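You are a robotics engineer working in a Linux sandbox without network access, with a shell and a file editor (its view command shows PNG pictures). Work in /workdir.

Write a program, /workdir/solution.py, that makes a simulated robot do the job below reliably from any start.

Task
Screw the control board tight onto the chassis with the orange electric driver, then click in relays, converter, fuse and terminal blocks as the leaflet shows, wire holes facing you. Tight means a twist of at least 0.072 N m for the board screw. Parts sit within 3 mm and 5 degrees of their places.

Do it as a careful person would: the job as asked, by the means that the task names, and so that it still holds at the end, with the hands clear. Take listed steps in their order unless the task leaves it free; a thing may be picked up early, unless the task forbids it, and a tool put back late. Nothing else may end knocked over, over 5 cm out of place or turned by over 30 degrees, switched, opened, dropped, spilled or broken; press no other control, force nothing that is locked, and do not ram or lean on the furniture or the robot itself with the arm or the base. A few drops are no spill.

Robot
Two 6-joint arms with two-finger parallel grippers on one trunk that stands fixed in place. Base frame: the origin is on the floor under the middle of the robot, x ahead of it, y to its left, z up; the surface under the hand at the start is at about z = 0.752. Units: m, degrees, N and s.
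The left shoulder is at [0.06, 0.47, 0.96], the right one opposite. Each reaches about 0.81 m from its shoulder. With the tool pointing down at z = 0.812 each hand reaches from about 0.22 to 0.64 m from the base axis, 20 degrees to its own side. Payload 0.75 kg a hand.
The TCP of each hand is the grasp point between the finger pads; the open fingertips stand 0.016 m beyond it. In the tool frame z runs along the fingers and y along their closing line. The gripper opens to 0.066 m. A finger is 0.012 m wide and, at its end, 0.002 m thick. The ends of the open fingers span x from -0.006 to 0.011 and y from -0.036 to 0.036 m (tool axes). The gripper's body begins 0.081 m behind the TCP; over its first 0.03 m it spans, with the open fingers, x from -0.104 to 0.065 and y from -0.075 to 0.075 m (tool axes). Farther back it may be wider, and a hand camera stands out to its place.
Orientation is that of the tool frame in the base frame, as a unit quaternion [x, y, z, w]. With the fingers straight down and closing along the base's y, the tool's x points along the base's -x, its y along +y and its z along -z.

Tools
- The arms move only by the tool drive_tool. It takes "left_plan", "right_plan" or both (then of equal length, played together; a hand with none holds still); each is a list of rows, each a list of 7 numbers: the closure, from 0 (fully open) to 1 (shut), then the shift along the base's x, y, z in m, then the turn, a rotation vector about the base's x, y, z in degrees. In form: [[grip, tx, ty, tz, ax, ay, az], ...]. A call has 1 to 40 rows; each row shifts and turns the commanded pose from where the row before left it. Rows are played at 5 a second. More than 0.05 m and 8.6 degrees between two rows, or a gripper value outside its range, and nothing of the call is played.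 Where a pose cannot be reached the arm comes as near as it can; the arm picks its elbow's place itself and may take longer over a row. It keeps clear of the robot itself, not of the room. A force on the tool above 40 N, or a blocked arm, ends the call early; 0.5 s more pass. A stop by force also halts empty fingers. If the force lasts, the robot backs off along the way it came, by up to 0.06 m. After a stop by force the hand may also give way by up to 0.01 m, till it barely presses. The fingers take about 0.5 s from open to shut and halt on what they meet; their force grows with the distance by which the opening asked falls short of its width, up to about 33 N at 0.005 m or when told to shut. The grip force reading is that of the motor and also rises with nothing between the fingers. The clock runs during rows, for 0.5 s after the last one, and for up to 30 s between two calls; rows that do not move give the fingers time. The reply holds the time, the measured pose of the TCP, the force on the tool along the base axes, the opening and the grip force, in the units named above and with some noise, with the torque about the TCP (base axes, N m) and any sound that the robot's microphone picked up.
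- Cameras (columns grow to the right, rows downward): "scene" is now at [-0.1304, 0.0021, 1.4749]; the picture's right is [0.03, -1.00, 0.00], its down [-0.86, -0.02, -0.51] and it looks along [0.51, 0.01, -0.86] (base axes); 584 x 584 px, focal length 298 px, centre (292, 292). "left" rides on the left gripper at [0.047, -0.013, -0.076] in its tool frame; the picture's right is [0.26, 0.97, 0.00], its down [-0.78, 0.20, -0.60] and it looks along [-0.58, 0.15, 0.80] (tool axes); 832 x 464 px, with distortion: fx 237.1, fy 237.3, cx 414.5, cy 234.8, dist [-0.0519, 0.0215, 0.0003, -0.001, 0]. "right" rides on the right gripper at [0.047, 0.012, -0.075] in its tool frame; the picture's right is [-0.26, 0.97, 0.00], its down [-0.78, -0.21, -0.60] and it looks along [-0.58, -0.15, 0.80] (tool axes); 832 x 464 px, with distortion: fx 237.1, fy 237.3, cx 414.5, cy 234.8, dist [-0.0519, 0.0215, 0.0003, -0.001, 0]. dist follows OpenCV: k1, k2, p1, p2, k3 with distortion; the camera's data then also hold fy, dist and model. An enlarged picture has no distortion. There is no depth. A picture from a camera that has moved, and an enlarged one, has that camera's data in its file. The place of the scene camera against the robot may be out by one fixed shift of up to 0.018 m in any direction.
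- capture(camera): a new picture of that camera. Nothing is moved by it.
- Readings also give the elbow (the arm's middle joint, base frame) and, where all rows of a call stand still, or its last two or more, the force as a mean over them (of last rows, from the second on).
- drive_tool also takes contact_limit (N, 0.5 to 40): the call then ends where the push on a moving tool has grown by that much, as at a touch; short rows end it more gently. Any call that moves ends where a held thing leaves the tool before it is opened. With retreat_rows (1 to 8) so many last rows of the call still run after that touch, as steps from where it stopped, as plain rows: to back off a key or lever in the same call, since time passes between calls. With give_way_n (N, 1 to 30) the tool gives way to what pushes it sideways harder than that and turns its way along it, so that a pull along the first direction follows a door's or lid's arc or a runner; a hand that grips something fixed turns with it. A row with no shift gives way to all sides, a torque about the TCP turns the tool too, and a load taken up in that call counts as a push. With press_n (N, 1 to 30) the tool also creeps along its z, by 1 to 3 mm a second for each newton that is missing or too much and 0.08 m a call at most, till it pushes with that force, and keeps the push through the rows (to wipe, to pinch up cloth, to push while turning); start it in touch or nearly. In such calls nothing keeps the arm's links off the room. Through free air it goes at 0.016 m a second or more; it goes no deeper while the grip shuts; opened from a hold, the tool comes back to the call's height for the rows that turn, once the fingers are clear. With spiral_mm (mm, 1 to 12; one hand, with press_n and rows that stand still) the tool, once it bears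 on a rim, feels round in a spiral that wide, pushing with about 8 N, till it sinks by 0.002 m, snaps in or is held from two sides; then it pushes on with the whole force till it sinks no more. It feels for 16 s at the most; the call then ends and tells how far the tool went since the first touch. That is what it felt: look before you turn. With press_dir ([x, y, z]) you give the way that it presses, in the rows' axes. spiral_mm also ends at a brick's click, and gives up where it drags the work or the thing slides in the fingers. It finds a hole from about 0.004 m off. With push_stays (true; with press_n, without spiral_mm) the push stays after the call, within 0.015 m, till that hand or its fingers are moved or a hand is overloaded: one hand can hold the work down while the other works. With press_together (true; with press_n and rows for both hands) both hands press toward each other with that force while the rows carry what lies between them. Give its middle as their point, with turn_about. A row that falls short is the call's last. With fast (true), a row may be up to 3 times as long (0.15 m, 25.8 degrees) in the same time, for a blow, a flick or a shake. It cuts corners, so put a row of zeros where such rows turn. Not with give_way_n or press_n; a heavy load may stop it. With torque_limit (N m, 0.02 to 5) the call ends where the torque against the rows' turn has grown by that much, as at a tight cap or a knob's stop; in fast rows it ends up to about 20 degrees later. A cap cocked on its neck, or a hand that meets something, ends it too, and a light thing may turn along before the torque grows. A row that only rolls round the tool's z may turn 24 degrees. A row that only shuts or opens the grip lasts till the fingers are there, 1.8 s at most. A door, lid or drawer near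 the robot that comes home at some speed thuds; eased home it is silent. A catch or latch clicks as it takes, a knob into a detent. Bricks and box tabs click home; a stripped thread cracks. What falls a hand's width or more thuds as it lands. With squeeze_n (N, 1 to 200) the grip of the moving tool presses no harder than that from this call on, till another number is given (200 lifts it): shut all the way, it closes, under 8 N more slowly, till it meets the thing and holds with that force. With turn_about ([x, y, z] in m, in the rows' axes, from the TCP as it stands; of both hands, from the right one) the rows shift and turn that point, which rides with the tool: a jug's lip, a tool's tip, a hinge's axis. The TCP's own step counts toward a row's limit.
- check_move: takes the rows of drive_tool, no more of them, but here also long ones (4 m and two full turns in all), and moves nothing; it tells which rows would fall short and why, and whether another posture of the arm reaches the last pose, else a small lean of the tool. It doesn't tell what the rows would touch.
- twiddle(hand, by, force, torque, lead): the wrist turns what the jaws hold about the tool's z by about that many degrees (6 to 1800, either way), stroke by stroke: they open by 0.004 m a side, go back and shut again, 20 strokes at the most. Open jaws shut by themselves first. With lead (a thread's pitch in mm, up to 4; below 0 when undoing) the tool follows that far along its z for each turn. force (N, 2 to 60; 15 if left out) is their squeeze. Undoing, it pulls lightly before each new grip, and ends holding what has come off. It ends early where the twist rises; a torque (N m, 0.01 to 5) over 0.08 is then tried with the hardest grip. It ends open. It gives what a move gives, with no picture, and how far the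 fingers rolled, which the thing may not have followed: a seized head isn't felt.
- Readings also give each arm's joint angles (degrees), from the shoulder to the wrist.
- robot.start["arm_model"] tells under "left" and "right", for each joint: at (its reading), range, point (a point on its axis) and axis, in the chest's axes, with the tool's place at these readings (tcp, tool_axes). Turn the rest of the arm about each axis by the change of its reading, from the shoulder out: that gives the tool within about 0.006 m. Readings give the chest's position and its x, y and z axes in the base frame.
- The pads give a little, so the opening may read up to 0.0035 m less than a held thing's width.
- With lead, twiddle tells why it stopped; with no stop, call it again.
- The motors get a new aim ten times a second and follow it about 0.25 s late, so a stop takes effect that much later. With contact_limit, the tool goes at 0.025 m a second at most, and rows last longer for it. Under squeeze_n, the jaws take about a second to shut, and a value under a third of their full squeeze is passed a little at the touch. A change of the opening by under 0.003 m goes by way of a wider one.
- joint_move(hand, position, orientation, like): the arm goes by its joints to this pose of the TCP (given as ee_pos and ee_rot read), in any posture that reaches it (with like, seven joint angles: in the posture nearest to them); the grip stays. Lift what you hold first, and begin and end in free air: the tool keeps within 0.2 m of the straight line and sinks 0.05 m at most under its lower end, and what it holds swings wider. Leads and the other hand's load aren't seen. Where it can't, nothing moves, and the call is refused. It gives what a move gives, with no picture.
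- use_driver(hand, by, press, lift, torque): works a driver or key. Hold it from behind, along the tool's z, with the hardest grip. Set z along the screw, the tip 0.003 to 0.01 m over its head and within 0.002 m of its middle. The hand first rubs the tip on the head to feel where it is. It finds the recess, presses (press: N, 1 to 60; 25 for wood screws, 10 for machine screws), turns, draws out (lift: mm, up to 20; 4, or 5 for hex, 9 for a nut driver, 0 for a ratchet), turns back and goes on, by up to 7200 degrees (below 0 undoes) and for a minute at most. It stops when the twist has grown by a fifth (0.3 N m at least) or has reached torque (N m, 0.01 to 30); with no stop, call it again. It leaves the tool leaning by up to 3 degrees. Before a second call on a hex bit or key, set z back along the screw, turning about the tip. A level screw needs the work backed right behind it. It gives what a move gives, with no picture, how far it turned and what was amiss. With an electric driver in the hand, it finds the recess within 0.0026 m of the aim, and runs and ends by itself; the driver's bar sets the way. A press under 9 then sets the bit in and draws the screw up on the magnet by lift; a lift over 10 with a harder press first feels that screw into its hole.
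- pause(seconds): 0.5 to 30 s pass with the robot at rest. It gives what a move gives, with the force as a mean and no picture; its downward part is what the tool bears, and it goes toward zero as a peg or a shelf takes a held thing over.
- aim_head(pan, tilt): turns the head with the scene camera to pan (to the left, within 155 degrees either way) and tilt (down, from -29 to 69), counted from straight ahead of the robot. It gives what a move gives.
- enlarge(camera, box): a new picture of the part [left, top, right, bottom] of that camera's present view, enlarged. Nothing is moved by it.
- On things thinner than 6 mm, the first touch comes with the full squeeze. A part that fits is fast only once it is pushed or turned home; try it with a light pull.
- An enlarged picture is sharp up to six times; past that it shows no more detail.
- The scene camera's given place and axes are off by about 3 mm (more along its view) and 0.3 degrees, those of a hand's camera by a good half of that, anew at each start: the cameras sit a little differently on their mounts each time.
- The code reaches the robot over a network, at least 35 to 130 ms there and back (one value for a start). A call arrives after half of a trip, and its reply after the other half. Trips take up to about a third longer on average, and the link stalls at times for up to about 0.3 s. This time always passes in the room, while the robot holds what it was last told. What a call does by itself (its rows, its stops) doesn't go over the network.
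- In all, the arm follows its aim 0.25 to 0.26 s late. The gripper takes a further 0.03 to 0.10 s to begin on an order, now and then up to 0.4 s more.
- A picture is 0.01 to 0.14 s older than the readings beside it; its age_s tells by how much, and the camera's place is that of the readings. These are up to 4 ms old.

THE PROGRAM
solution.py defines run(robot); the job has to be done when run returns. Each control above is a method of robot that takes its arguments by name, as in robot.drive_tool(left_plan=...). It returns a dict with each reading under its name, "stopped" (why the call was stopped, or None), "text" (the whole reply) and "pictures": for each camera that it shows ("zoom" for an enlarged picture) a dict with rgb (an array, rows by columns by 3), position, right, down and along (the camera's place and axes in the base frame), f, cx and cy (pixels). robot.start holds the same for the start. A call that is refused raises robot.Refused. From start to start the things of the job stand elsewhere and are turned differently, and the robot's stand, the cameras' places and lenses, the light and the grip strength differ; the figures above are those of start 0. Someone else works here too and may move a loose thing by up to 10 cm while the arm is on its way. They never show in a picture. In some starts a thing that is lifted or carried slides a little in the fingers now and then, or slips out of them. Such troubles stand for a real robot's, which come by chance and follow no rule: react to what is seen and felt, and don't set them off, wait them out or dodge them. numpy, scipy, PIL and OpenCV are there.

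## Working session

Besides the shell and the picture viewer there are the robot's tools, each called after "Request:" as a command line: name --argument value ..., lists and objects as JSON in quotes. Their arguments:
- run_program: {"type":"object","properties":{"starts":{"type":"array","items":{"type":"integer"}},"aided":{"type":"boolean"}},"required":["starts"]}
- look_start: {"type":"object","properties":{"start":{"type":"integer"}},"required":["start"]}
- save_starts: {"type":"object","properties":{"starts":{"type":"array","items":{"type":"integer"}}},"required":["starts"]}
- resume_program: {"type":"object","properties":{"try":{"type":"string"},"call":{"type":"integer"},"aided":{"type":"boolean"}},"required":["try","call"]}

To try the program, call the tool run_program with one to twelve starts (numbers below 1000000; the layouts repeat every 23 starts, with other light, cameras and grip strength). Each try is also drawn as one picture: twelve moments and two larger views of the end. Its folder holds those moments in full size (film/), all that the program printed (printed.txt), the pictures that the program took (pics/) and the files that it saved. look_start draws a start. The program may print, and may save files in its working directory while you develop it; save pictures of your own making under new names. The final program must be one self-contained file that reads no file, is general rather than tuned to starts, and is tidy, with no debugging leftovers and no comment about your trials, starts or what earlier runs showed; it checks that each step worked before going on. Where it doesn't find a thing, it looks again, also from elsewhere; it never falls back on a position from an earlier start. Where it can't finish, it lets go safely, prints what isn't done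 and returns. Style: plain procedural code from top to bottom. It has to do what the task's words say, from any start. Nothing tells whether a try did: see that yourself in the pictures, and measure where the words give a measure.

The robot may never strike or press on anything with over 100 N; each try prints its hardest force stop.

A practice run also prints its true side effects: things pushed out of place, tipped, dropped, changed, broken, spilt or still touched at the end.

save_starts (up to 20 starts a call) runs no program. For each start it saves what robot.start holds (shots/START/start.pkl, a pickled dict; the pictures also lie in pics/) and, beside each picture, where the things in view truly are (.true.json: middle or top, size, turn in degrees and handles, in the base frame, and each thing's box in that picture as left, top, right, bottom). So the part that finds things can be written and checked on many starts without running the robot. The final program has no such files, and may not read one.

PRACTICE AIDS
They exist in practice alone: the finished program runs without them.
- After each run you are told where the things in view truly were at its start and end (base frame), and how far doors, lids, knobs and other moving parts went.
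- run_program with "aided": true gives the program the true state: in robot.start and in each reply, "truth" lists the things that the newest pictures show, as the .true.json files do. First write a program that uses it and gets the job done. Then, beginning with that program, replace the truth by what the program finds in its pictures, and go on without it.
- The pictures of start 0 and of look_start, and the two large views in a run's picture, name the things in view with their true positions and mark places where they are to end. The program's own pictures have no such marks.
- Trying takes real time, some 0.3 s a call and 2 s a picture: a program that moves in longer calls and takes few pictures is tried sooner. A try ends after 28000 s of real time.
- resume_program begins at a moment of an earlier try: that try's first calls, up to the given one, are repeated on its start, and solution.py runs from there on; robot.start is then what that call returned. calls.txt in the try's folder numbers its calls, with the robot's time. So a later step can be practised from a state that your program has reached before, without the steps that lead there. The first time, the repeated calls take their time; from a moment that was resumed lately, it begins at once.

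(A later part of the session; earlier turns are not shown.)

```bash
cd /workdir && cat src/c_vis.py src/e_look.py
```

```text
# ------------------------------------------------------------------ fitting edge models to pictures
# An edge model is an array with one row for each sample point on an edge of a thing.

AT, ALONG, INWARD, FACE_A, FACE_B, TONE = (slice(i, i + 3) for i in range(0, 18, 3))
LIGHT, CREASE, SPAN = 18, 19, 20


def tone(rgb):
    """Brightness and two opponent colours, on a logarithmic scale."""
    mix = np.array([[1 / 3, 1 / 3, 1 / 3], [0.707, -0.707, 0], [0.408, 0.408, -0.816]], np.float32)
    return np.log(np.asarray(rgb, np.float32) + 14) @ mix.T


def edge_rows(points, along, inward, face_a, face_b, colour, length, crease=0):
    rows = np.zeros((len(points), 21))
    rows[:, AT], rows[:, ALONG], rows[:, INWARD] = points, along, inward
    rows[:, FACE_A], rows[:, FACE_B] = face_a, face_b
    rows[:, TONE], rows[:, LIGHT] = tone(COLOURS[colour][0]), COLOURS[colour][1]
    rows[:, CREASE], rows[:, SPAN] = crease, length / max(len(points), 1)
    return rows


def line_edge(start, end, inward, face_a, face_b, colour, count, crease=0):
    start, end = np.asarray(start, float), np.asarray(end, float)
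    points = start + np.outer((np.arange(count) + 0.75) / (count + 0.5), end - start)
    return edge_rows(points, unit(end - start), inward, face_a, face_b, colour, norm(end - start), crease)


def rectangle_edges(centre, size, colour, count, inside=1, axes=(X, Y, Z)):
    """A flat rectangle of that colour; with inside -1, a window in that colour."""
    rows = []
    for i in (0, 1):
        for side in (-1, 1):
            middle, half = centre + side * axes[i] * size[i] / 2, axes[1 - i] * size[1 - i] / 2
            rows.append(line_edge(middle - half, middle + half, -side * inside * axes[i],
                                  axes[2], axes[2], colour, count))
    return np.vstack(rows)


def circle_edges(centre, radius, colour, count, inside=1):
    angles = np.arange(count) * 2 * np.pi / count
    outward = np.c_[np.cos(angles), np.sin(angles), np.zeros(count)]
    return edge_rows(centre + radius * outward, np.cross(Z, outward), -inside * outward, Z, Z, colour,
                     2 * np.pi * radius)


def box_edges(foot, size, colour, count, crease=0):
    """The twelve edges of a box that stands with the middle of its bottom at foot."""
    axes, rows = np.eye(3), []
    for i, j, k in ((0, 1, 2), (1, 2, 0), (2, 0, 1)):
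        for a in (-1, 1):
            for b in (-1, 1):
                middle = foot + (Z * size[2] + a * axes[i] * size[i] + b * axes[j] * size[j]) / 2
                half = axes[k] * size[k] / 2
                rows.append(line_edge(middle - half, middle + half, -a * axes[i] - b * axes[j], a * axes[i],
                                      b * axes[j], colour, np.resize(count, 3)[k], crease))
    return np.vstack(rows)


def turned_edges(profile, colour, count, flat=0.0, sides=24):
    """The outline of a body turned from (radius, height) pairs; flat draws it out to a rounded square."""
    angles = (np.arange(2 * sides) + 1) * np.pi / sides
    around = np.c_[np.cos(angles), np.sin(angles), 0 * angles]
    outward, before, after = around[::2], np.roll(around[1::2], 1, 0), around[1::2]
    profile = np.asarray(profile) * MM
    slopes = unit(np.diff(profile, axis=0))
    rings = [np.sign(outward) * flat + outward * r + Z * z for r, z in profile]
    rows = []
    for i, (dr, dz) in enumerate(slopes):
        normal = outward * dz - Z * dr
        length = norm(profile[i + 1] - profile[i])
        steps = round(count * length / np.ptp(profile[:, 1])) if abs(dz) > 0.1 else 0
        for share in (np.arange(steps) + 0.5) / max(steps, 1):
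            rows.append(edge_rows(rings[i] * (1 - share) + rings[i + 1] * share, outward * dr + Z * dz, -normal,
                                  before * dz - Z * dr, after * dz - Z * dr, colour, sides * length / steps))
        if i:
            below = outward * slopes[i - 1, 1] - Z * slopes[i - 1, 0]
            rows.append(edge_rows(rings[i], np.cross(Z, outward), -normal - below, normal, below, colour,
                                  2 * np.pi * profile[i, 0]))
            for way in (X, Y, -X, -Y) if flat else ():
                a, b = way * dz - Z * dr, way * slopes[i - 1, 1] - Z * slopes[i - 1, 0]
                middle, half = way * (flat + profile[i, 0]) + Z * profile[i, 1], np.cross(Z, way) * flat
                rows.append(line_edge(middle - half, middle + half, -a - b, a, b, colour, count // 3))
    return np.vstack(rows)


def moved_edges(edges, frame):
    edges = edges.copy()
    edges[:, AT] = carry(frame, edges[:, AT])
    for columns in (ALONG, INWARD, FACE_A, FACE_B):
        edges[:, columns] = edges[:, columns] @ frame[:3, :3].T
    return edges


def solid(foot, size, frame=None):
    """A box as its centre frame and half sizes; foot is the middle of its bottom."""
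    centre = pose(np.asarray(foot, float) + Z * size[2] / 2)
    return (centre if frame is None else frame @ centre), np.asarray(size, float) / 2


def placed(solids, frame):
    return [(frame @ centre, half) for centre, half in solids]


def project(picture, points):
    local = (np.asarray(points) - picture["frame"][:3, 3]) @ picture["frame"][:3, :3]
    return local[..., :2] / np.maximum(local[..., 2:], 1e-3) * picture["f"] + picture["centre"]


def rays(picture, pixels):
    flat = (np.asarray(pixels, float) - picture["centre"]) / picture["f"]
    return unit(np.concatenate([flat, np.ones_like(flat[..., :1])], -1) @ picture["frame"][:3, :3].T)


def on_level(picture, pixels, height):
    """Where the pixels' rays meet a level plane."""
    eye, way = picture["frame"][:3, 3], rays(picture, pixels)
    return eye + way * ((height - eye[2]) / np.minimum(way[..., 2:], -1e-3))


def sample(image, pixels):
    flat = np.asarray(pixels, np.float32).reshape(-1, 2)
    padded = np.resize(flat, (-(-len(flat) // 1024), 1024, 2))
    values = cv2.remap(image, padded, None, cv2.INTER_LINEAR, borderMode=cv2.BORDER_CONSTANT)
    return values.reshape((-1,) + image.shape[2:])[:len(flat)].reshape(np.shape(pixels)[:-1] + image.shape[2:])


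def packed(solids):
    return np.reshape([centre for centre, _ in solids], (-1, 4, 4)), np.reshape([half for _, half in solids], (-1, 3))


def hidden(eye, points, solids):
    """Which points have one of the solids between them and the eye."""
    if not len(points):
        return np.zeros(0, bool)
    centres, halves = packed(solids)
    middle = points.mean(0)
    near = norm(np.cross(centres[:, :3, 3] - middle, unit(eye - middle))) < norm(halves) + norm(points - middle).max()
    centres, halves = centres[near], halves[near, None]
    start = (points - centres[:, None, :3, 3]) @ centres[:, :3, :3]
    way = (eye - points) @ centres[:, :3, :3] + 1e-12
    a, b = (-halves - start) / way, (halves - start) / way
    enter = np.maximum(np.minimum(a, b).max(-1), 0)
    return ((np.minimum(np.maximum(a, b).min(-1), 1) - enter) * norm(way) > 0.3 * MM).any(0)


def visible_edges(picture, model, frame, blockers=()):
    """The model's samples that the picture shows, their outward normals in it, and which are creases."""
    edges, eye = model["edges"], picture["frame"][:3, 3]
    view = unit(carry(inverse(frame), eye) - edges[:, AT])
    a, b = (view * edges[:, FACE_A]).sum(1), (view * edges[:, FACE_B]).sum(1)
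    flat = (edges[:, FACE_A] == edges[:, FACE_B]).all(1)
    crease = ~flat & (np.minimum(a, b) > 0.2) & (edges[:, CREASE] > 0)
    points = carry(frame, edges[:, AT])
    pixels = project(picture, points)
    along = (project(picture, carry(frame, edges[:, AT] + 1e-4 * edges[:, ALONG])) - pixels) / 1e-4
    apart = np.arange(len(edges)) * 0.618 % 1 < norm(along) * edges[:, SPAN] / 3.5
    facing = np.where(flat, a > 0.15, crease | (a * b < 0))
    keep = np.flatnonzero(facing & apart & (sample(picture["free"], pixels) > 250))
    keep = keep[~hidden(eye, points[keep], placed(model.get("solids", []), frame) + list(blockers))]
    edges, pixels, along = edges[keep], pixels[keep], unit(along[keep])
    inward = project(picture, carry(frame, edges[:, AT] + 1e-4 * edges[:, INWARD])) - pixels
    normals = along[:, ::-1] * [1, -1]
    return keep, normals * -np.sign((normals * inward).sum(1))[:, None], crease[keep]


def edge_strength(edges, inner, outer, backdrop):
    """How much nearer to an edge's own colour its inner side is than its outer side. Bare metal has no colour of its
    own: there it counts how much more the inner side stands out from the backdrop."""
    scale = np.stack([edges[..., LIGHT], 1 + 0 * edges[..., LIGHT], 1 + 0 * edges[..., LIGHT]], -1)
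    coloured = norm((outer - edges[..., TONE]) * scale) - norm((inner - edges[..., TONE]) * scale)
    return np.where(edges[..., LIGHT] > 0, coloured, norm(inner - backdrop) - norm(outer - backdrop))


def match_edges(picture, model, frame, reach, blockers=()):
    """For each visible sample, the nearest fitting edge within reach (pixels) along its normal."""
    keep, normals, crease = visible_edges(picture, model, frame, blockers)
    if not len(keep):
        return keep, np.zeros((0, 2)), normals, np.zeros(0)
    edges = model["edges"][keep]
    pixels = project(picture, carry(frame, edges[:, AT]))
    steps = np.arange(-reach - 4, reach + 4.1)
    line = pixels[:, None] + steps[:, None] * normals[:, None]
    sideways = normals[:, None, ::-1] * [1.2, -1.2]
    profile = sample(picture["rgb"], np.stack([line - sideways, line, line + sideways])).mean(0)
    tones = tone(profile)
    inner, outer = tones[:, 2:-6], tones[:, 6:-2]
    shade = np.abs(inner - outer)[..., 0] * np.exp(-(norm((outer - inner)[..., 1:]) / 0.3) ** 2)
    strength = np.where(crease[:, None], shade, edge_strength(edges[:, None], inner, outer, tones[:, -1:]))
    slope = norm(profile[:, 2:] - profile[:, :-2])
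    peak = (slope[:, 3:-3] >= slope[:, 2:-4]) & (slope[:, 3:-3] >= slope[:, 4:-2])
    score = np.tanh(strength / 0.35) * peak * np.exp(-0.5 * (steps[4:-4] / reach) ** 2)
    best, row = score.argmax(1), np.arange(len(keep))
    window = slope[row[:, None], best[:, None] + np.arange(1, 6)]
    window = np.clip(np.minimum(window, window[:, 2:3]) - 0.4 * window[:, 2:3], 1e-9, None)
    offset = steps[4:-4][best] + window @ np.arange(-2, 3) / window.sum(1)
    weight = np.clip((score[row, best] - 0.12) / 0.25, 0, 1)
    return keep, pixels + offset[:, None] * normals, normals, weight


def fit(pictures, model, frame, sigma, reaches=(10, 6, 4, 3), blockers=(), centre=None, prior=None):
    """Refine a thing's frame in one or more pictures; sigma tells how far it may lie from the prior."""
    prior = frame if prior is None else prior
    centre = prior[:3, 3] if centre is None else centre
    information = np.diag(sigma ** -2.0)
    for reach in reaches:
        matches = [match_edges(picture, model, frame, reach, blockers) for picture in pictures]
        weight = np.concatenate([match[3] for match in matches])
        for cut in (reach, reach / 2, reach / 4):
            rows, misses = [], []
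            for picture, (keep, found, normals, _) in zip(pictures, matches):
                points = carry(frame, model["edges"][keep, AT])
                local = carry(inverse(picture["frame"]), points)
                pull = np.c_[normals, -(normals * local[:, :2]).sum(1) / local[:, 2]] * picture["f"] / local[:, 2:]
                pull = pull @ picture["frame"][:3, :3].T
                rows.append(np.c_[pull, np.cross(points - centre, pull)])
                misses.append(((found - project(picture, points)) * normals).sum(1))
            rows, miss = np.vstack(rows), np.concatenate(misses)
            trust = weight / (1 + (miss / cut) ** 2) ** 2 / max(1, cut) ** 2
            total = rows.T @ (rows * trust[:, None]) + information
            pull = rows.T @ (trust * miss) - information @ twist_between(prior, frame, centre)
            frame = nudged(frame, np.linalg.solve(total, pull), centre)
    hits = int(((np.abs(miss) < 1.3) & (weight > 0.3)).sum())
    return {"frame": frame, "hits": hits, "shown": len(miss), "share": hits / max(len(miss), 1),
            "covariance": np.linalg.inv(total)}


def rank_frames(picture, model, frames, blur, blockers=()):
    """A coarse score for each of many frames that all show the thing much as the first does."""
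    keep, normals, crease = visible_edges(picture, model, frames[0], blockers)
    some = np.flatnonzero(~crease)[::max(1, len(keep) // 250)]
    if not len(some):
        return np.zeros(len(frames))
    edges, normals, frames = model["edges"][keep[some]], normals[some], np.asarray(frames)
    if ("soft", blur) not in picture:
        picture["soft", blur] = cv2.GaussianBlur(tone(picture["rgb"]), (0, 0), blur * 0.6)
    pixels = project(picture, edges[:, AT] @ frames[:, :3, :3].transpose(0, 2, 1) + frames[:, None, :3, 3])
    sides = [sample(picture["soft", blur], pixels + side * blur * normals) for side in (-1, 1, 2.5)]
    free = sample(picture["free"], pixels) > 250
    return (np.tanh(edge_strength(edges, *sides) / 0.35) * free).mean(1)


def search(pictures, model, frame, sigma, blockers=(), centre=None, tries=3):
    """Like fit, for a thing that may lie many pixels from where it is expected."""
    centre = frame[:3, 3] if centre is None else centre
    twists = np.vstack([np.zeros(6), np.random.default_rng(0).normal(size=(3000, 6)) * sigma * 1.2])
    frames = np.tile(np.eye(4), (len(twists), 1, 1))
    frames[:, :3, :3] = Rotation.from_rotvec(twists[:, 3:]).as_matrix()
    frames[:, :3, 3] = centre + twists[:, :3]
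    frames = frames @ shifted(frame, -centre)
    scores, widest = np.zeros(len(frames)), 2
    for picture in pictures:
        shown = model["edges"][visible_edges(picture, model, frame, blockers)[0][::5], AT]
        if len(shown):
            pixels = np.array([project(picture, carry(other, shown)) for other in frames[:20]])
            blur = int(np.clip(np.median(norm(pixels - pixels[0])) / 3.5, 2, 9))
            scores += rank_frames(picture, model, frames, blur, blockers)
            widest = max(widest, blur)
    reaches = (2 * widest + 2, widest + 4, widest + 2, 4, 3)
    fits = [fit(pictures, model, frames[i], sigma, reaches, blockers, centre, frame)
            for i in np.argsort(-scores)[:tries]]
    return max(fits, key=lambda found: found["hits"])


# ------------------------------------------------------------------ taking pictures

def given_frame(shot):
    axes = np.c_[shot["right"], shot["down"], shot["along"]]
    return pose(shot["position"], Rotation.from_matrix(axes).as_matrix())


def as_picture(shot, frame, gains=1.0):
    free = np.zeros(shot["rgb"].shape[:2], np.uint8)
    free[4:-4, 4:-4] = 255
    return {"rgb": (shot["rgb"] * gains).astype(np.float32), "free": free, "frame": frame, "f": shot["f"],
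            "centre": np.array([shot["cx"], shot["cy"]]) - 0.5}


def colour_distance(tones, colour):
    return norm((tones - tone(COLOURS[colour][0])) * np.float32([COLOURS[colour][1], 1, 1]))


def mat_gains(rgb):
    """The factors that give the bench's mat its proper colour, or None where too little of it shows."""
    pixels = rgb[::4, ::4].reshape(-1, 3).astype(np.float32)
    gains = np.ones(3)
    for limit in (0.3, 0.15):
        mat = colour_distance(tone(pixels * gains), "mat") < limit
        if mat.mean() < 0.04:
            return None
        gains = COLOURS["mat"][0] / np.median(pixels[mat], 0)
    return gains


def zoom_box(view, points, focal):
    """The part of a camera's view that holds the points and is enlarged to this focal length at most."""
    whole = np.array(view["free"].shape[::-1])
    pixels = np.clip(project(view, points), 0, whole)
    size = whole * np.clip((np.ptp(pixels, axis=0) / whole).max(), max(view["f"] / focal, 1 / 6), 1)
    corner = np.clip((pixels.min(0) + pixels.max(0) - size) / 2, 0, whole - size)
    return np.r_[corner, corner + size].round(2).tolist()


def around(points, reach):
    """Points that lie this far from the given ones, to all six sides."""
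    return (np.reshape(points, (-1, 1, 3)) + np.vstack([np.eye(3), -np.eye(3)]) * reach).reshape(-1, 3)


def corners(box):
    return carry(box[0], np.array([(a, b, c) for a in (-1, 1) for b in (-1, 1) for c in (-1, 1)]) * box[1])


def paint(mask, picture, points, value):
    """Fill the outline that the points have in the picture, if they lie before the camera."""
    if carry(inverse(picture["frame"]), points)[:, 2].min() > 2 * MM:
        pixels = np.clip(project(picture, points), -2e4, 2e4).round().astype(np.int32)
        cv2.fillConvexPoly(mask, cv2.convexHull(pixels), value)
    return mask


def mask_arm(picture, arm):
    hand = hand_frame(arm)
    for finger in finger_outline(arm["opening"], mm(0, 80)):
        paint(picture["free"], picture, carry(hand, around(finger, 1.5 * MM)), 0)
    for box in placed(gripper_solids(arm), hand) + link_solids(arm, arm["q"]):
        paint(picture["free"], picture, corners(box), 0)


def scene_picture(job, points):
    view = job["scene"]
    shot = job["robot"].enlarge(camera="scene", box=zoom_box(view, points, 1800))["pictures"]["zoom"]
    picture = as_picture(shot, view["frame"], job["gains"])
    for arm in job["arms"]:
        mask_arm(picture, arm)
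    return picture


def hand_picture(job, arm, points=None, focal=700):
    """A picture from a hand's camera, the whole view or the part round the points, with the fingers masked."""
    view = dict(arm["view"], frame=hand_frame(arm) @ arm["mount"])
    box = [0, 0, *view["free"].shape[::-1]] if points is None else zoom_box(view, points, focal)
    shot = job["robot"].enlarge(camera=arm["name"], box=box)["pictures"]["zoom"]
    arm["q"] = sharpen_joints(arm, arm["q"], given_frame(shot) @ inverse(arm["given mount"]))
    if arm["gains"] is None:
        arm["gains"] = mat_gains(shot["rgb"])
    picture = as_picture(shot, hand_frame(arm) @ arm["mount"], 1.0 if arm["gains"] is None else arm["gains"])
    picture["whole"] = picture["free"].copy()
    for finger in finger_outline(arm["opening"], mm(0, 75)):
        paint(picture["free"], picture, carry(hand_frame(arm), around(finger, 1.2 * MM)), 0)
    mask_arm(picture, other_arm(job, arm))
    return picture


def standing(job, but=()):
    """The things whose places are known and that no hand holds."""
    out = [*but, *(arm["load"] for arm in job["arms"])]
    return [thing for thing in job["things"] if thing["frame"] is not None and not any(thing is o for o in out)]


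def solids_of(things):
    return [box for thing in things for box in placed(thing["model"]["solids"], thing["frame"])]


def load_solids(arm, q=None):
    return placed(arm["load"]["model"]["solids"], hand_frame(arm, q) @ arm["hold"]) if arm["load"] else []


def gripper_solids(arm):
    """Camera, rail, bracket and motor in the tool frame."""
    return [solid(mm(52, -12.5 * arm["side"], -98), mm(28, 30, 33)), solid(mm(2, 0, -125), mm(64, 150, 44)),
            solid(mm(-66, 0, -135), mm(76, 50, 52)), solid(mm(0, 0, -215), mm(80, 80, 90))]


def finger_solids(opening):
    solids = []
    for near, far in ((0, 10), (10, 24), (24, 45), (45, 70)):
        for finger in finger_outline(opening, mm(near, far)).reshape(2, -1, 3):
            low, high = finger.min(0) - Z * 0.027 * (far == 70), finger.max(0)
            solids.append((pose((low + high) / 2), (high - low) / 2))
    return solids


def link_solids(arm, q):
    points = chain(arm, q)[2]
    solids = []
    for start, end in ((points[1], points[2]), (points[2], points[3])):
        along, across = unit(end - start), turn(Z, q[0])[:, 1]
        solids.append((pose((start + end) / 2, np.c_[np.cross(across, along), across, along]), mm(40, 45, 175)))
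    return solids


def arm_solids(arm, q=None):
    q = arm["q"] if q is None else q
    return placed(gripper_solids(arm) + finger_solids(arm["opening"]), hand_frame(arm, q)) + link_solids(arm, q)


def other_arm(job, arm):
    return job["arms"][arm is job["arms"][0]]


def hand_doubt(arm):
    """Standard deviations of the hand's true frame."""
    slope = error_slope(arm)
    return np.sqrt(np.diag(slope @ arm["doubt"] @ slope.T) + spread(0.7, 0.2) ** 2)


def landmarks(job, loose=False, but=()):
    """The edges of the chassis and of what sits on it, as one model; if asked, also of the loose board and parts."""
    marks = [thing for thing in standing(job, but) if thing["kind"] == "chassis"
             or thing["kind"] in ("board", *PARTS) and (loose or thing["seat"])]
    return {"edges": np.vstack([moved_edges(thing["model"]["edges"], thing["frame"]) for thing in marks]),
            "solids": blockers_for(job)}


def blockers_for(job, but=()):
    """All that may hide something from a camera."""
    solids = solids_of(standing(job, but))
    for arm in job["arms"]:
        solids += [] if any(arm["load"] is thing for thing in but) else load_solids(arm)
    return solids


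def sight(job, arm):
    """Learn where the hand truly is from the known things in its camera; tells whether that worked."""
    picture = hand_picture(job, arm)
    hand, doubt, world = hand_frame(arm), hand_doubt(arm), landmarks(job)

    def refined(start):
        return fit([picture], world, start["frame"], spread(10, 3), (4, 3), (), hand[:3, 3])

    found = refined(fit([picture], world, np.eye(4), 2 * doubt, (12, 8, 6, 5), (), hand[:3, 3]))
    if found["share"] < 0.65 or doubt[3:].max() > np.radians(0.5):
        doubt = np.maximum(doubt, spread(4, 0.8))
        other = refined(search([picture], landmarks(job, True), np.eye(4), doubt, (), hand[:3, 3], 5))
        note("sight again", found["hits"], other["hits"])  # DEV
        found = other if other["hits"] > found["hits"] else found
    good = found["hits"] > 40 and found["share"] > 0.5
    good = good and learn_error(arm, inverse(found["frame"]) @ hand, found["covariance"])
    note("sight", arm["name"], found["hits"], found["share"], good, twist_between(hand, inverse(found["frame"]) @ hand) / spread(1, 1), twist_between(hand, hand_frame(arm))[:3] * 1000)  # DEV
    sketch(job, picture, world, found["frame"])  # DEV
    return good


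def pinned(job, pictures, point):
    """The pictures with their frames corrected by the known things that they show round a point, without those in
    which that fails. The chassis has some play in its fixture, so over the seated board only that counts."""
    board, good = things_of(job, "board")[0], []
    over_board = board["seat"] and norm(point[:2] - board["frame"][:2, 3]) < 0.15
    world = landmarks(job, but=things_of(job, "chassis") if over_board else ())
    for picture in pictures:
        found = fit([picture], world, np.eye(4), spread(0.7, 0.15), (8, 5, 3, 3), (), point)
        if found["share"] < 0.6:
            other = search([picture], world, np.eye(4), spread(2, 0.4), (), point)
            found = other if other["hits"] > 1.2 * found["hits"] else found
        note("pin", found["hits"], found["share"], twist_between(np.eye(4), found["frame"], point) / spread(1, 1))  # DEV
        if found["hits"] > 25 and found["share"] > 0.45:
            good.append(dict(picture, frame=inverse(found["frame"]) @ picture["frame"]))
        elif found["shown"] < 120:
            good.append(picture)
    return good or pictures


def learn_mount(arm, pictures):
    """Find where the camera truly sits on the hand from the fingers in its pictures."""
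    views = [dict(picture, frame=arm["given mount"], free=picture["whole"]) for picture in pictures]
    found = fit(views, finger_model(arm["opening"]), np.eye(4), spread(1.5, 0.12), (14, 10, 8, 6, 4, 3))
    note("mount", arm["name"], found["hits"], found["share"], twist_between(np.eye(4), found["frame"]) / spread(1, 1))  # DEV
    if found["share"] > 0.4:
        arm["mount"] = inverse(found["frame"]) @ arm["given mount"]
    return found["share"] > 0.4
```

```bash
cd /workdir && cat src/d_models.py src/f_move.py
```

```text
# ------------------------------------------------------------------ what the things look like (sizes in mm)

# Colour under even light, and how much its brightness counts beside its hue.
COLOURS = {"mat": ((95, 130, 168), 0.2), "board": ((28, 130, 58), 0.15), "white": ((230, 228, 226), 0.7),
           "black": ((24, 24, 25), 0.5), "teal": ((72, 117, 108), 0.3), "steel": ((118, 125, 142), 0.3),
           "yellow": ((210, 170, 32), 0.1), "green": ((62, 125, 52), 0.2), "grey": ((112, 114, 120), 0.3),
           "orange": ((190, 85, 26), 0.1), "blue": ((32, 68, 150), 0.2), "red": ((160, 28, 32), 0.1),
           "metal": ((150, 150, 152), 0), "tray": ((48, 47, 50), 0.4), "pale": ((190, 190, 190), 0.25),
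           "paper": ((212, 209, 205), 0.2)}
MAT = 0.74
DECK_FRONT, DECK_TOP = 0.195, 0.828     # the plate that carries the arms

# Colour, size and socket height of the parts as they sit on the board: x away from the robot, y to its left.
PARTS = {"blue relay": ("blue", (28, 21, 35), 10), "yellow relay": ("yellow", (28, 21, 35), 10),
         "converter": ("pale", (25, 40, 18), 8), "fuse": ("red", (12, 28, 26), 11),
         "green terminal block": ("green", (14, 40, 22), 9), "grey terminal block": ("grey", (14, 26, 22), 9),
         "orange terminal block": ("orange", (14, 20, 22), 9)}
# The leaflet's plan, in its order.
SOCKETS = [("blue relay", 48.3, 56.3), ("yellow relay", 48.3, 19), ("yellow relay", 48.3, -19),
           ("blue relay", 48.3, -56.3), ("converter", -1.8, 58.1), ("fuse", -1.8, -55.3),
           ("green terminal block", -57, 48), ("grey terminal block", -57, -6), ("orange terminal block", -57, -52.2)]
SOCKET_FLOOR = 2.7
SCREW_HOLES = [(63, 100), (-63, 100), (63, -100), (-63, -100)]
PINS = [(18, -100), (18, 100)]
WEIGHTS = {"board": 2.0, "driver": 2.5}
HANDLED = ("board", "driver", "screw", *PARTS)


def mm(*numbers):
    return np.array(numbers, float) * MM


def new_model(edges, solids, colour, middle, size, rests):
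    """middle and size tell where the colour is; rests are the ways that it can lie: (turn, height of the middle
    over the ground, degrees round the vertical after which it looks the same)."""
    edges = np.vstack(edges)
    return {"edges": edges, "solids": solids, "colour": colour, "middle": mm(*middle), "size": size * MM,
            "small": size < 50, "radius": norm(edges[:, AT] - mm(*middle)).max(), "rests": rests}


def board_model():
    edges, solids = [rectangle_edges(0 * Z, mm(150, 220), "board", 40)], [solid(mm(0, 0, -1.6), mm(150, 220, 1.6))]
    for x, y in SCREW_HOLES + PINS:
        edges += [circle_edges(mm(x, y, 0.1), 5.1 * MM, "white", 32),
                  circle_edges(mm(x, y, 0.1), 3 * MM, "white", 24, -1)]
    for kind, x, y in SOCKETS:
        colour, size, height = PARTS[kind]
        size = mm(size[0] + 4.6, size[1] + 4.6, height)
        edges.append(box_edges(mm(x, y, 0), size, colour if "terminal" in kind else "black", (8, 8, 2)))
        solids.append(solid(mm(x, y, 0), size))
    edges.append(rectangle_edges(mm(-2, 0, 28), mm(9.3, 34.4), "yellow", 6))
    solids += [solid(mm(-2, 0, 0), mm(13, 34.4, 28)), solid(mm(-2, 0, 0), mm(27, 24, 22))]
    return new_model(edges, solids, "board", (0, 0, 0), 185, [(np.eye(3), 21.6, 360)])


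def chassis_model():
    edges = [box_edges(mm(0, 0, -12), mm(228, 307, 12), "black", (30, 30, 0)),
             rectangle_edges(0 * Z, mm(220.6, 300.4), "teal", 30),
             box_edges(0 * Z, mm(170, 250, 11.8), "steel", (30, 30, 0))]
    solids = [solid(mm(0, 0, -12), mm(228, 307, 12))]
    for a in (1, -1):
        solids += [solid(mm(a * 83.8, 0, 0), mm(2.4, 250, 11.8)), solid(mm(0, a * 123.8, 0), mm(170, 2.4, 11.8))]
        for b in (1, -1):
            for foot, size in ((mm(a * 91.9, b * 90, 0), mm(11.3, 23.4, 6.6)),
                               (mm(a * 60, b * 131.8, 0), mm(23.4, 11.3, 6.6))):
                edges.append(box_edges(foot, size, "white", (4, 4, 0)))
                solids.append(solid(foot, size))
            solids.append(solid(mm(a * 102, b * 142, 0), mm(8, 8, 2)))
    edges += [circle_edges(mm(x, y, 18.5), 2.16 * MM, "black", 12) for x, y in SCREW_HOLES]
    solids += [solid(mm(x, y, 0), mm(9, 9, 18.3)) for x, y in SCREW_HOLES]
    solids += [solid(mm(x, y, 0), mm(6, 6, 27)) for x, y in PINS]
    return new_model(edges, solids, "steel", (0, 0, 0), 220, [(np.eye(3), 12, 180)])


def box_model(colour, size, topples=False):
    x, y, z = size
    rests = [(np.eye(3), z / 2, 180)] + topples * [(turn(Y, 90), x / 2, 180), (turn(X, 90), y / 2, 180)]
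    return new_model([box_edges(0 * Z, mm(*size), colour, 10 if topples else 24, topples)], [solid(0 * Z, mm(*size))],
                     colour, (0, 0, z / 2), norm(size) * 0.7, rests)


def holder_model():
    """The driver stands in the hole at +y, a hand screwdriver in the other one."""
    model = box_model("black", (70, 190, 70))
    model["solids"].append(solid(mm(0, -43, 0), mm(36, 36, 198)))
    return model


def tray_model(x, y):
    solids = [solid(0 * Z, mm(x, y, 4))]
    for side in (-1, 1):
        solids += [solid(mm(side * (x - 5) / 2, 0, 0), mm(5, y, 8)), solid(mm(0, side * (y - 5) / 2, 0), mm(x, 5, 8))]
    rim = box_edges(mm(0, 0, 4.3), mm(x, y, 4.7), "black", (16, 30, 0))
    return new_model([rim], solids, "tray", (0, 0, 4), (x + y) / 2, [(np.eye(3), 4, 180)])


def rest_model():
    """A plate with two rails, on which the board waits."""
    solids = [solid(0 * Z, mm(121, 161, 3))] + [solid(mm(0, y, 0), mm(118, 12, 20)) for y in (-66, 66)]
    return new_model([box_edges(0 * Z, mm(121, 161, 3), "black", (24, 24, 0))], solids, "black", (0, 0, 3), 140,
                     [(np.eye(3), 3, 180)])


def leaflet_model():
    """A sheet that leans back from its lower edge."""
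    up = turn(Y, 30) @ Z
    edges = [rectangle_edges(up * 0.1485 + Z * 0.006, mm(297, 420), "white", 40, axes=(up, Y, np.cross(up, Y)))]
    solids = [(pose(up * 0.1485 + mm(6, 0, 2), turn(Y, 30)), mm(6, 212, 152)), solid(mm(150, 0, 0), mm(80, 424, 190))]
    return new_model(edges, solids, "paper", (74, 0, 135), 380, [(np.eye(3), 135, 360)])


def screw_model():
    """The tip is the origin."""
    profile = [(0, 0), (2.1, 0), (2.45, 0.5), (2.45, 16), (4.5, 16), (4.5, 18.5), (3.2, 20), (0, 20)]
    solids = [solid(0 * Z, mm(3.4, 3.4, 16)), solid(mm(0, 0, 16), mm(6.4, 6.4, 3))]
    return new_model([turned_edges(profile, "metal", 30, sides=32)], solids, "metal", (0, 0, 12), 15,
                     [(np.eye(3), 12, 1), (turn(Y, 82), 4, 360)])


def driver_model():
    """The tip of the bit is the origin."""
    handle = [(0, 112), (0.1, 112), (3, 112.8), (5.2, 115), (6, 118), (6, 214), (5.2, 217), (3, 219.2), (0.1, 220),
              (0, 220)]
    bit = [(0, 0), (0.6, 0), (3, 6), (3, 22), (3.5, 22), (3.5, 84)]
    solids = [solid(0 * Z, mm(1, 1, 86)), solid(mm(0, 0, 86), mm(24, 24, 26)), solid(mm(-5, 0, 98.0), mm(51.1, 7.7, 8.3)),
              solid(mm(0, 0, 114), mm(38, 38, 104))]
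    edges = [turned_edges(handle, "orange", 36, 15 * MM), turned_edges(bit, "metal", 60),
             box_edges(mm(-22.0, 0, 98.0), mm(17.1, 7.7, 8.3), "red", 4),
             *(rectangle_edges(way * 21.1 * MM + Z * 0.158, mm(27, 64.5), "black", 10, axes=(X, Z, way)) for way in (Y, -Y))]
    return new_model(edges, solids, "orange", (0, 0, 166), 75,
                     [(np.eye(3), 172, 360), (turn(X, 90), 21, 360), (turn(X, -90), 21, 360)])


def finger_outline(opening, back):
    """The four long edges of both fingers, at these distances from the tips: [finger, edge, distance, xyz]."""
    tips = np.array([[-1.4, -0.1, 15.7], [8.2, -0.1, 15.7], [-1.4, 2.8, 15.7], [8.2, 2.8, 15.7]]) * MM
    slopes = np.array([[-0.348, 0.095, -1], [0.28, 0.095, -1], [-0.3, 0.403, -1], [0.213, 0.403, -1]])
    finger = tips[:, None] + slopes[:, None] * np.asarray(back)[:, None] + Y * opening / 2
    return np.array([finger, finger * [1, -1, 1]])


def finger_model(opening):
    edges = []
    for finger in finger_outline(opening, mm(0, 32)):
        edges += [line_edge(*finger[0], X, -Z, -Z, "black", 16), line_edge(*finger[3], -X, -Z, -Z, "black", 16),
                  line_edge(finger[0, 0] + X * MM, finger[1, 0] - X * MM, -Z, -Z, -Z, "black", 6)]
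    return {"edges": np.vstack(edges)}


# In the order in which they are looked for.
MODELS = {"chassis": chassis_model(), "holder": holder_model(), "driver": driver_model(), "leaflet": leaflet_model(),
          "board": board_model(), "board rest": rest_model(),
          "terminal tray": tray_model(80.5, 230), "relay tray": tray_model(126, 260),
          "screw plate": box_model("grey", (40, 130, 12)),
          **{kind: box_model(*PARTS[kind][:2], True) for kind in PARTS}, "screw": screw_model()}


# ------------------------------------------------------------------ moving

class Trouble(Exception):
    """A step didn't work."""


def burden(arm):
    return WEIGHTS.get(arm["load"]["kind"], 0) if arm["load"] else 0


def lag(arm, q, way):
    """How far the soft joints come to rest from their aim after turning that way (-1 to 1)."""
    load = gravity_levers(arm, q)
    sag = load * [0, 1.25, 0.9, 0.3, 0.3, 0] + arm["bias"][0] - burden(arm) * jacobian(arm, q)[2] / JOINT_STIFFNESS
    friction = [0.14, 0.2, 0.1, 0.1, 0.1, 0.12] + np.abs(load) * [0, 0.55, 0, 0, 0, 0] + arm["bias"][1]
    return sag - friction * way


def learn_lag(arm, wanted, way):
    miss = np.clip(arm["q"] - wanted, -1, 1) * np.abs(way)
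    arm["bias"] = np.clip(arm["bias"] + [0.2 * miss, -0.15 * miss * way], [[-1], [-0.1]], [[1], [0.6]])


def play(job, arm, aims, grips=None, **options):
    """Send joint aims to the arm as rows of drive_tool."""
    grips = [arm["grip"]] * len(aims) if grips is None else grips
    for first in range(0, len(aims), 40):
        rows = []
        for aim, grip in zip(aims[first:first + 40], grips[first:]):
            step = twist_between(chain(arm, arm["aim"])[0], chain(arm, aim)[0]).round(9)
            rows.append([float(grip), *step[:3].tolist(), *np.degrees(step[3:]).tolist()])
            arm["aim"], arm["grip"] = np.array(aim), grip
        reply = take_readings(job, job["robot"].drive_tool(**{arm["name"] + "_plan": rows}, **options))
        job["heard"] += str(reply.get("heard") or "")
        if reply["stopped"] or "out of reach" in reply["text"] or np.abs(arm["q"] - arm["aim"]).max() > 14:
            note("out of step", arm["name"], arm["q"], arm["aim"])  # DEV
            take_readings(job, job["robot"].pause(seconds=0.5))
            arm["aim"], arm["in step"] = arm["q"] - lag(arm, arm["q"], 0), False
            break
    for each in job["arms"]:
        if each["load"] and each["opening"] < 2 * MM:
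            lost, each["load"] = each["load"], None
            lost["frame"], job["lost at"][lost["kind"]] = None, hand_frame(each)[:3, 3]
            raise Trouble("the " + lost["kind"] + " has left the " + each["name"] + " hand")
    return reply


def paced(arm, aims, speed):
    """Rows that lead smoothly from the first of these aims through the others; speed is in m/s. The shoulder has
    little strength to spare when the arm is stretched out, and can only rise slowly then."""
    fine = [aims[0]]
    for a, b in zip(aims, aims[1:]):
        fine.extend(np.linspace(a, b, int(np.abs(b - a).max() / 3) + 2)[1:])
    frames, turns = [chain(arm, q)[0] for q in fine], np.diff(fine, axis=0)
    steps = np.array([twist_between(a, b) for a, b in zip(frames, frames[1:])])
    spare = 1.4 - np.array([gravity_levers(arm, q)[1] for q in fine[1:]]) * (1 + 0.09 * burden(arm))
    seconds = np.max([norm(steps[:, :3]) / speed, 0.3 * norm(steps[:, 3:]) / speed, np.abs(turns).max(1) / 50,
                      -turns[:, 1] / np.maximum(40 * spare, 1.5)], 0)
    clock = np.r_[0, np.cumsum(seconds + 1e-9)]
    count = int(clock[-1] / 0.2) + 1
    pace = np.r_[0.5, np.ones(count - 1), 0.5] if clock[-1] * speed > 0.02 else np.ones(count)
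    times = np.cumsum(pace) / pace.sum() * clock[-1]
    return list(np.array([np.interp(times, clock, column) for column in np.transpose(fine)]).T)


def get_in_step(job, arm):
    """Tell the arm to be where it is, so that its aim is known exactly."""
    aim = np.clip(arm["q"] - lag(arm, arm["q"], 0), JOINT_LOW, JOINT_HIGH)
    tool = chain(arm, aim)[0]
    try:
        take_readings(job, job["robot"].joint_move(
            hand=arm["name"], position=tool[:3, 3].tolist(), like=np.insert(aim * arm["signs"], 2, 0).tolist(),
            orientation=Rotation.from_matrix(tool[:3, :3]).as_quat().tolist()))
        arm["aim"], arm["in step"] = aim, True
    except job["robot"].Refused as refusal:
        print("The", arm["name"], "arm goes on from its reading:", refusal)


def line_joints(arm, q, goal, spare=0):
    """Postures along the straight way to the goal frame, or None."""
    start, route = hand_frame(arm, q), [q]
    twist = twist_between(start, goal)
    count = int(max(norm(twist[:3]) / 0.012, norm(twist[3:]) / 0.05)) + 1
    for share in np.arange(1, count + 1) / count:
        q = joints_for(arm, nudged(start, twist * share), q, spare)
        if q is None or np.abs(q - route[-1]).max() > 25:
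            return None
        route.append(q)
    return route


def glide(job, arm, goal, speed=0.05, learn=True, **options):
    """Move the hand along a straight line."""
    route = line_joints(arm, arm["q"], goal)
    if route is None:
        raise Trouble("the " + arm["name"] + " hand doesn't reach")
    ways = np.tanh(np.diff(route, axis=0) / 0.05)
    aims = [q - lag(arm, q, way) for q, way in zip(route, [ways[0], *ways])]
    rows = paced(arm, [arm["aim"], aims[0]], 0.15) + paced(arm, aims, speed)
    reply = play(job, arm, rows + rows[-1:], **options)
    if learn and arm["in step"]:
        learn_lag(arm, route[-1], ways[-1])
    note("glide miss", twist_between(goal, hand_frame(arm)) / spread(1, 1), arm["force"])  # DEV
    return reply


def settle(job, arm, goal, within):
    """Glide to the goal, and draw each joint on by what it lacks if the hand comes to rest too far from it."""
    if not arm["in step"]:
        get_in_step(job, arm)
    glide(job, arm, goal)
    for _ in range(3):
        if norm((hand_frame(arm) - goal)[:3, 3] * [1, 1, 0.6]) < within:
            break
        q = joints_for(arm, goal, arm["q"])
        way = np.tanh((q - arm["q"]) / 0.05)
        lead, least = arm["aim"] - arm["q"], -lag(arm, q, 0.7 * way)
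        play(job, arm, paced(arm, [arm["aim"], q + np.where((least - lead) * way > 0, least, lead)], 0.1))
        note("settle miss", twist_between(goal, hand_frame(arm)) / spread(1, 1), arm["force"])  # DEV


def push(job, arm, goal, force, rest=1, stir=0.0):
    """Move to the goal, or till something is in the way, and bear down there with about this force; with stir, the
    aim then goes twice round a circle of that radius."""
    q, deeper = (joints_for(arm, shifted(goal, -Z * depth), arm["q"]) for depth in (0, 2 * MM))
    if q is None or deeper is None:
        raise Trouble("the " + arm["name"] + " hand doesn't reach")
    way = np.tanh((deeper - arm["q"]) / 0.05)
    tip = chain(arm, q)[0] @ (arm["hold"] if arm["load"] else np.eye(4))
    start, end = arm["q"] - lag(arm, arm["q"], way), q - lag(arm, q, way)
    beyond = end - force * jacobian(arm, q, tip[:3, 3])[2] / JOINT_STIFFNESS
    rows = paced(arm, [arm["aim"], start], 0.15) + paced(arm, [start, end], 0.02) + paced(arm, [end, beyond], 0.04)
    sideways = np.degrees(np.linalg.pinv(jacobian(arm, q), 0.02)[:, :3])
    rows += [beyond + sideways @ turn(Z, angle)[:, 0] * stir for angle in range(0, 720, 60) if stir]
    reply = play(job, arm, rows + [beyond] * rest)
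    note("push", force, twist_between(goal, hand_frame(arm), tip[:3, 3]) / spread(1, 1), arm["force"])  # DEV
    return reply


def set_opening(job, arm, width, **options):
    return play(job, arm, [arm["aim"]], [float(np.clip(1 - width / 0.066, 0, 1))], **options)


def skin(solids, step):
    """Points all over the solids."""
    points = [np.zeros((0, 3))]
    for centre, half in solids:
        grid = np.stack(np.meshgrid(*(np.linspace(-1, 1, int(2 * h / step) + 2) for h in half)), -1).reshape(-1, 3)
        points.append(carry(centre, grid[np.abs(grid).max(1) == 1] * half))
    return np.vstack(points)


def distances(points, obstacles):
    """From each of the packed solids to each point; below zero inside."""
    centres, halves = obstacles
    beyond = np.abs((points - centres[:, None, :3, 3]) @ centres[:, :3, :3]) - halves[:, None]
    return norm(np.maximum(beyond, 0)) + np.minimum(beyond.max(-1), 0)


def gap(points, obstacles):
    """The least distance between points and packed solids, up to 4 cm."""
    middle = points.mean(0, keepdims=True)
    near = distances(middle, obstacles)[:, 0] < norm(points - middle).max() + 0.04
    return distances(points, (obstacles[0][near], obstacles[1][near])).min(initial=0.04)


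def hand_shape(arm, opening, load=()):
    """Groups of points in the tool frame, each with the room that it needs beyond the fingers'."""
    fingers = finger_outline(opening, mm(0, 4, 9, 15, 22, 30, 40, 52, 70))
    fingers = np.concatenate([fingers, (fingers[:, ::2] + fingers[:, 1::2]) / 2], 1).reshape(-1, 3)
    shape = [(fingers, 0), (skin(gripper_solids(arm), 0.035), 4 * MM)]
    return shape + [(skin(load, 0.025), 0)] if load else shape


def present_shape(arm):
    return hand_shape(arm, arm["opening"], placed(arm["load"]["model"]["solids"], arm["hold"]) if arm["load"] else ())


def clearance(arm, q, shape, obstacles):
    hand, joints = hand_frame(arm, q), chain(arm, q)[2]
    forearm = gap(np.linspace(joints[2], joints[3], 10), (obstacles[0], obstacles[1] + 0.05))
    return min(forearm, *(gap(carry(hand, points), obstacles) - room for points, room in shape))


def obstacles_for(job, arm=None, but=()):
    """The things on the bench, packed; for an arm, the other arm and its load as well."""
    solids = solids_of(standing(job, but))
    if arm:
        other = other_arm(job, arm)
        solids += arm_solids(other) + ([] if any(other["load"] is thing for thing in but) else load_solids(other))
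    return packed(solids)


def raised(arm, q, height, fold=0):
    """The posture with the hand about that much higher and, by fold degrees of the elbow, nearer."""
    angle = np.degrees(height / max(norm(chain(arm, q)[2][3, :2] - arm["shoulder"][:2]), 0.3))
    fold = np.clip(135 - q[2], 0, fold)
    wrist = (angle - fold / 2) * np.cos(np.radians(q[3]))
    return np.clip(q + [0, -angle - fold / 2, fold, 0, wrist, 0], JOINT_LOW, JOINT_HIGH)


def route_room(arm, route, shape, obstacles, enough):
    """By how much a route keeps more room than it should; gives up below enough."""
    postures = np.array(route[:1] + paced(arm, route, 0.1))
    points = np.array([chain(arm, q)[0][:3, 3] for q in postures])
    gone = np.r_[0, np.cumsum(norm(np.diff(points, axis=0)))]
    first, last = (clearance(arm, q, shape, obstacles) for q in (route[0], route[-1]))
    wanted = np.minimum(0.022, np.minimum(first + 0.12 * gone, last + 0.12 * (gone[-1] - gone)) - 3 * MM)
    room = 1.0
    for i in np.argsort(np.arange(len(postures)) * 0.618 % 1):
        room = min(room, clearance(arm, postures[i], shape, obstacles) - wanted[i])
        if room < enough:
            break
    return room


def find_route(job, arm, goal):
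    shape, obstacles, start = present_shape(arm), obstacles_for(job, arm), arm["q"]
    heights = [hand_frame(arm, q)[2, 3] for q in (start, goal)]
    best, best_room = None, -0.008
    for extra, fold in [(None, 0), (0.01, 0), (0.04, 0), (0.08, 0), (0.03, 40), (0.14, 0), (0.08, 70), (0.22, 0),
                        (0.2, 50), (0.3, 20)]:
        route = [start, goal] if extra is None else [
            start, *(raised(arm, q, max(heights) + extra - z, fold) for q, z in zip((start, goal), heights)), goal]
        room = route_room(arm, route, shape, obstacles, best_room)
        if room > best_room:
            best, best_room = route, room
        if room > 0:
            break
    return best


def travel(job, arm, goal, opening=0.066):
    """Move through free air to a posture; the other arm makes way if it has to. Empty fingers go to the opening."""
    if not arm["in step"]:
        get_in_step(job, arm)
    if not arm["load"]:
        arm["grip"], arm["opening"] = 1 - opening / 0.066, max(opening, arm["opening"])
    other = other_arm(job, arm)
    movable = not other["load"] and not is_parked(other) and goal is not arm["park"]
    crowded = movable and clearance(arm, goal, present_shape(arm), packed(arm_solids(other))) < 0.025
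    route = None if crowded else find_route(job, arm, goal)
    if route is None and movable:
        park(job, other)
        route = find_route(job, arm, goal)
    if route is None:
        raise Trouble("there is no free way for the " + arm["name"] + " arm")
    way = np.tanh((route[-1] - route[-2]) / 0.05)
    aims = [arm["aim"]] + [q - lag(arm, q, 0) for q in route[1:-1]] + [goal - lag(arm, goal, way)]
    rows = paced(arm, aims, 0.13 if burden(arm) else 0.2)
    if play(job, arm, rows + rows[-1:])["stopped"]:
        raise Trouble("the " + arm["name"] + " arm was stopped on its way")


def is_parked(arm):
    return np.abs(arm["q"] - arm["park"]).max() < 5


def park(job, arm):
    if not is_parked(arm):
        travel(job, arm, arm["park"])


def pointing(arm, point, tilt=0, spin=0):
    """A tool frame at the point: fingers down, tilted away from the shoulder, camera on the shoulder's side."""
    out = point - arm["shoulder"]
    return pose(point, turn(Z, np.degrees(np.arctan2(out[1], out[0])) + spin) @ turn(Y, 180 - tilt))


def sees(arm, q, points, blockers):
    """Whether the hand's camera has a clear view of the points in this posture."""
    hand = hand_frame(arm, q)
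    camera = hand @ arm["mount"]
    local = carry(inverse(camera), points)
    framed = np.all(np.abs(local[:, :2]) < local[:, 2:] * [0.8, 0.6]) and local[:, 2].max() < 0.42
    return framed and not hidden(camera[:3, 3], points, blockers + placed(finger_solids(0.066), hand)).any()


def viewpoint(job, arm, point, reach, slopes, spins=(0, 25, -25, 50, -50), suits=None):
    """A posture in which the camera has the point between the open fingers, looking down by one of the slopes."""
    shape, obstacles = hand_shape(arm, 0.066), obstacles_for(job, arm)
    eye = arm["mount"][:3, 3]
    for slope in slopes:
        for spin in spins:
            for distance in (reach, 1.3 * reach):
                frame = pointing(arm, point, 66 - slope, spin) @ pose(-eye - unit(Z * 0.03 - eye) * distance)
                q = joints_for(arm, frame, spare=1)
                if q is not None and abs(q[4]) > 12 and clearance(arm, q, shape, obstacles) > 0.028:
                    if suits is None or suits(q):
                        return q
    return None
```

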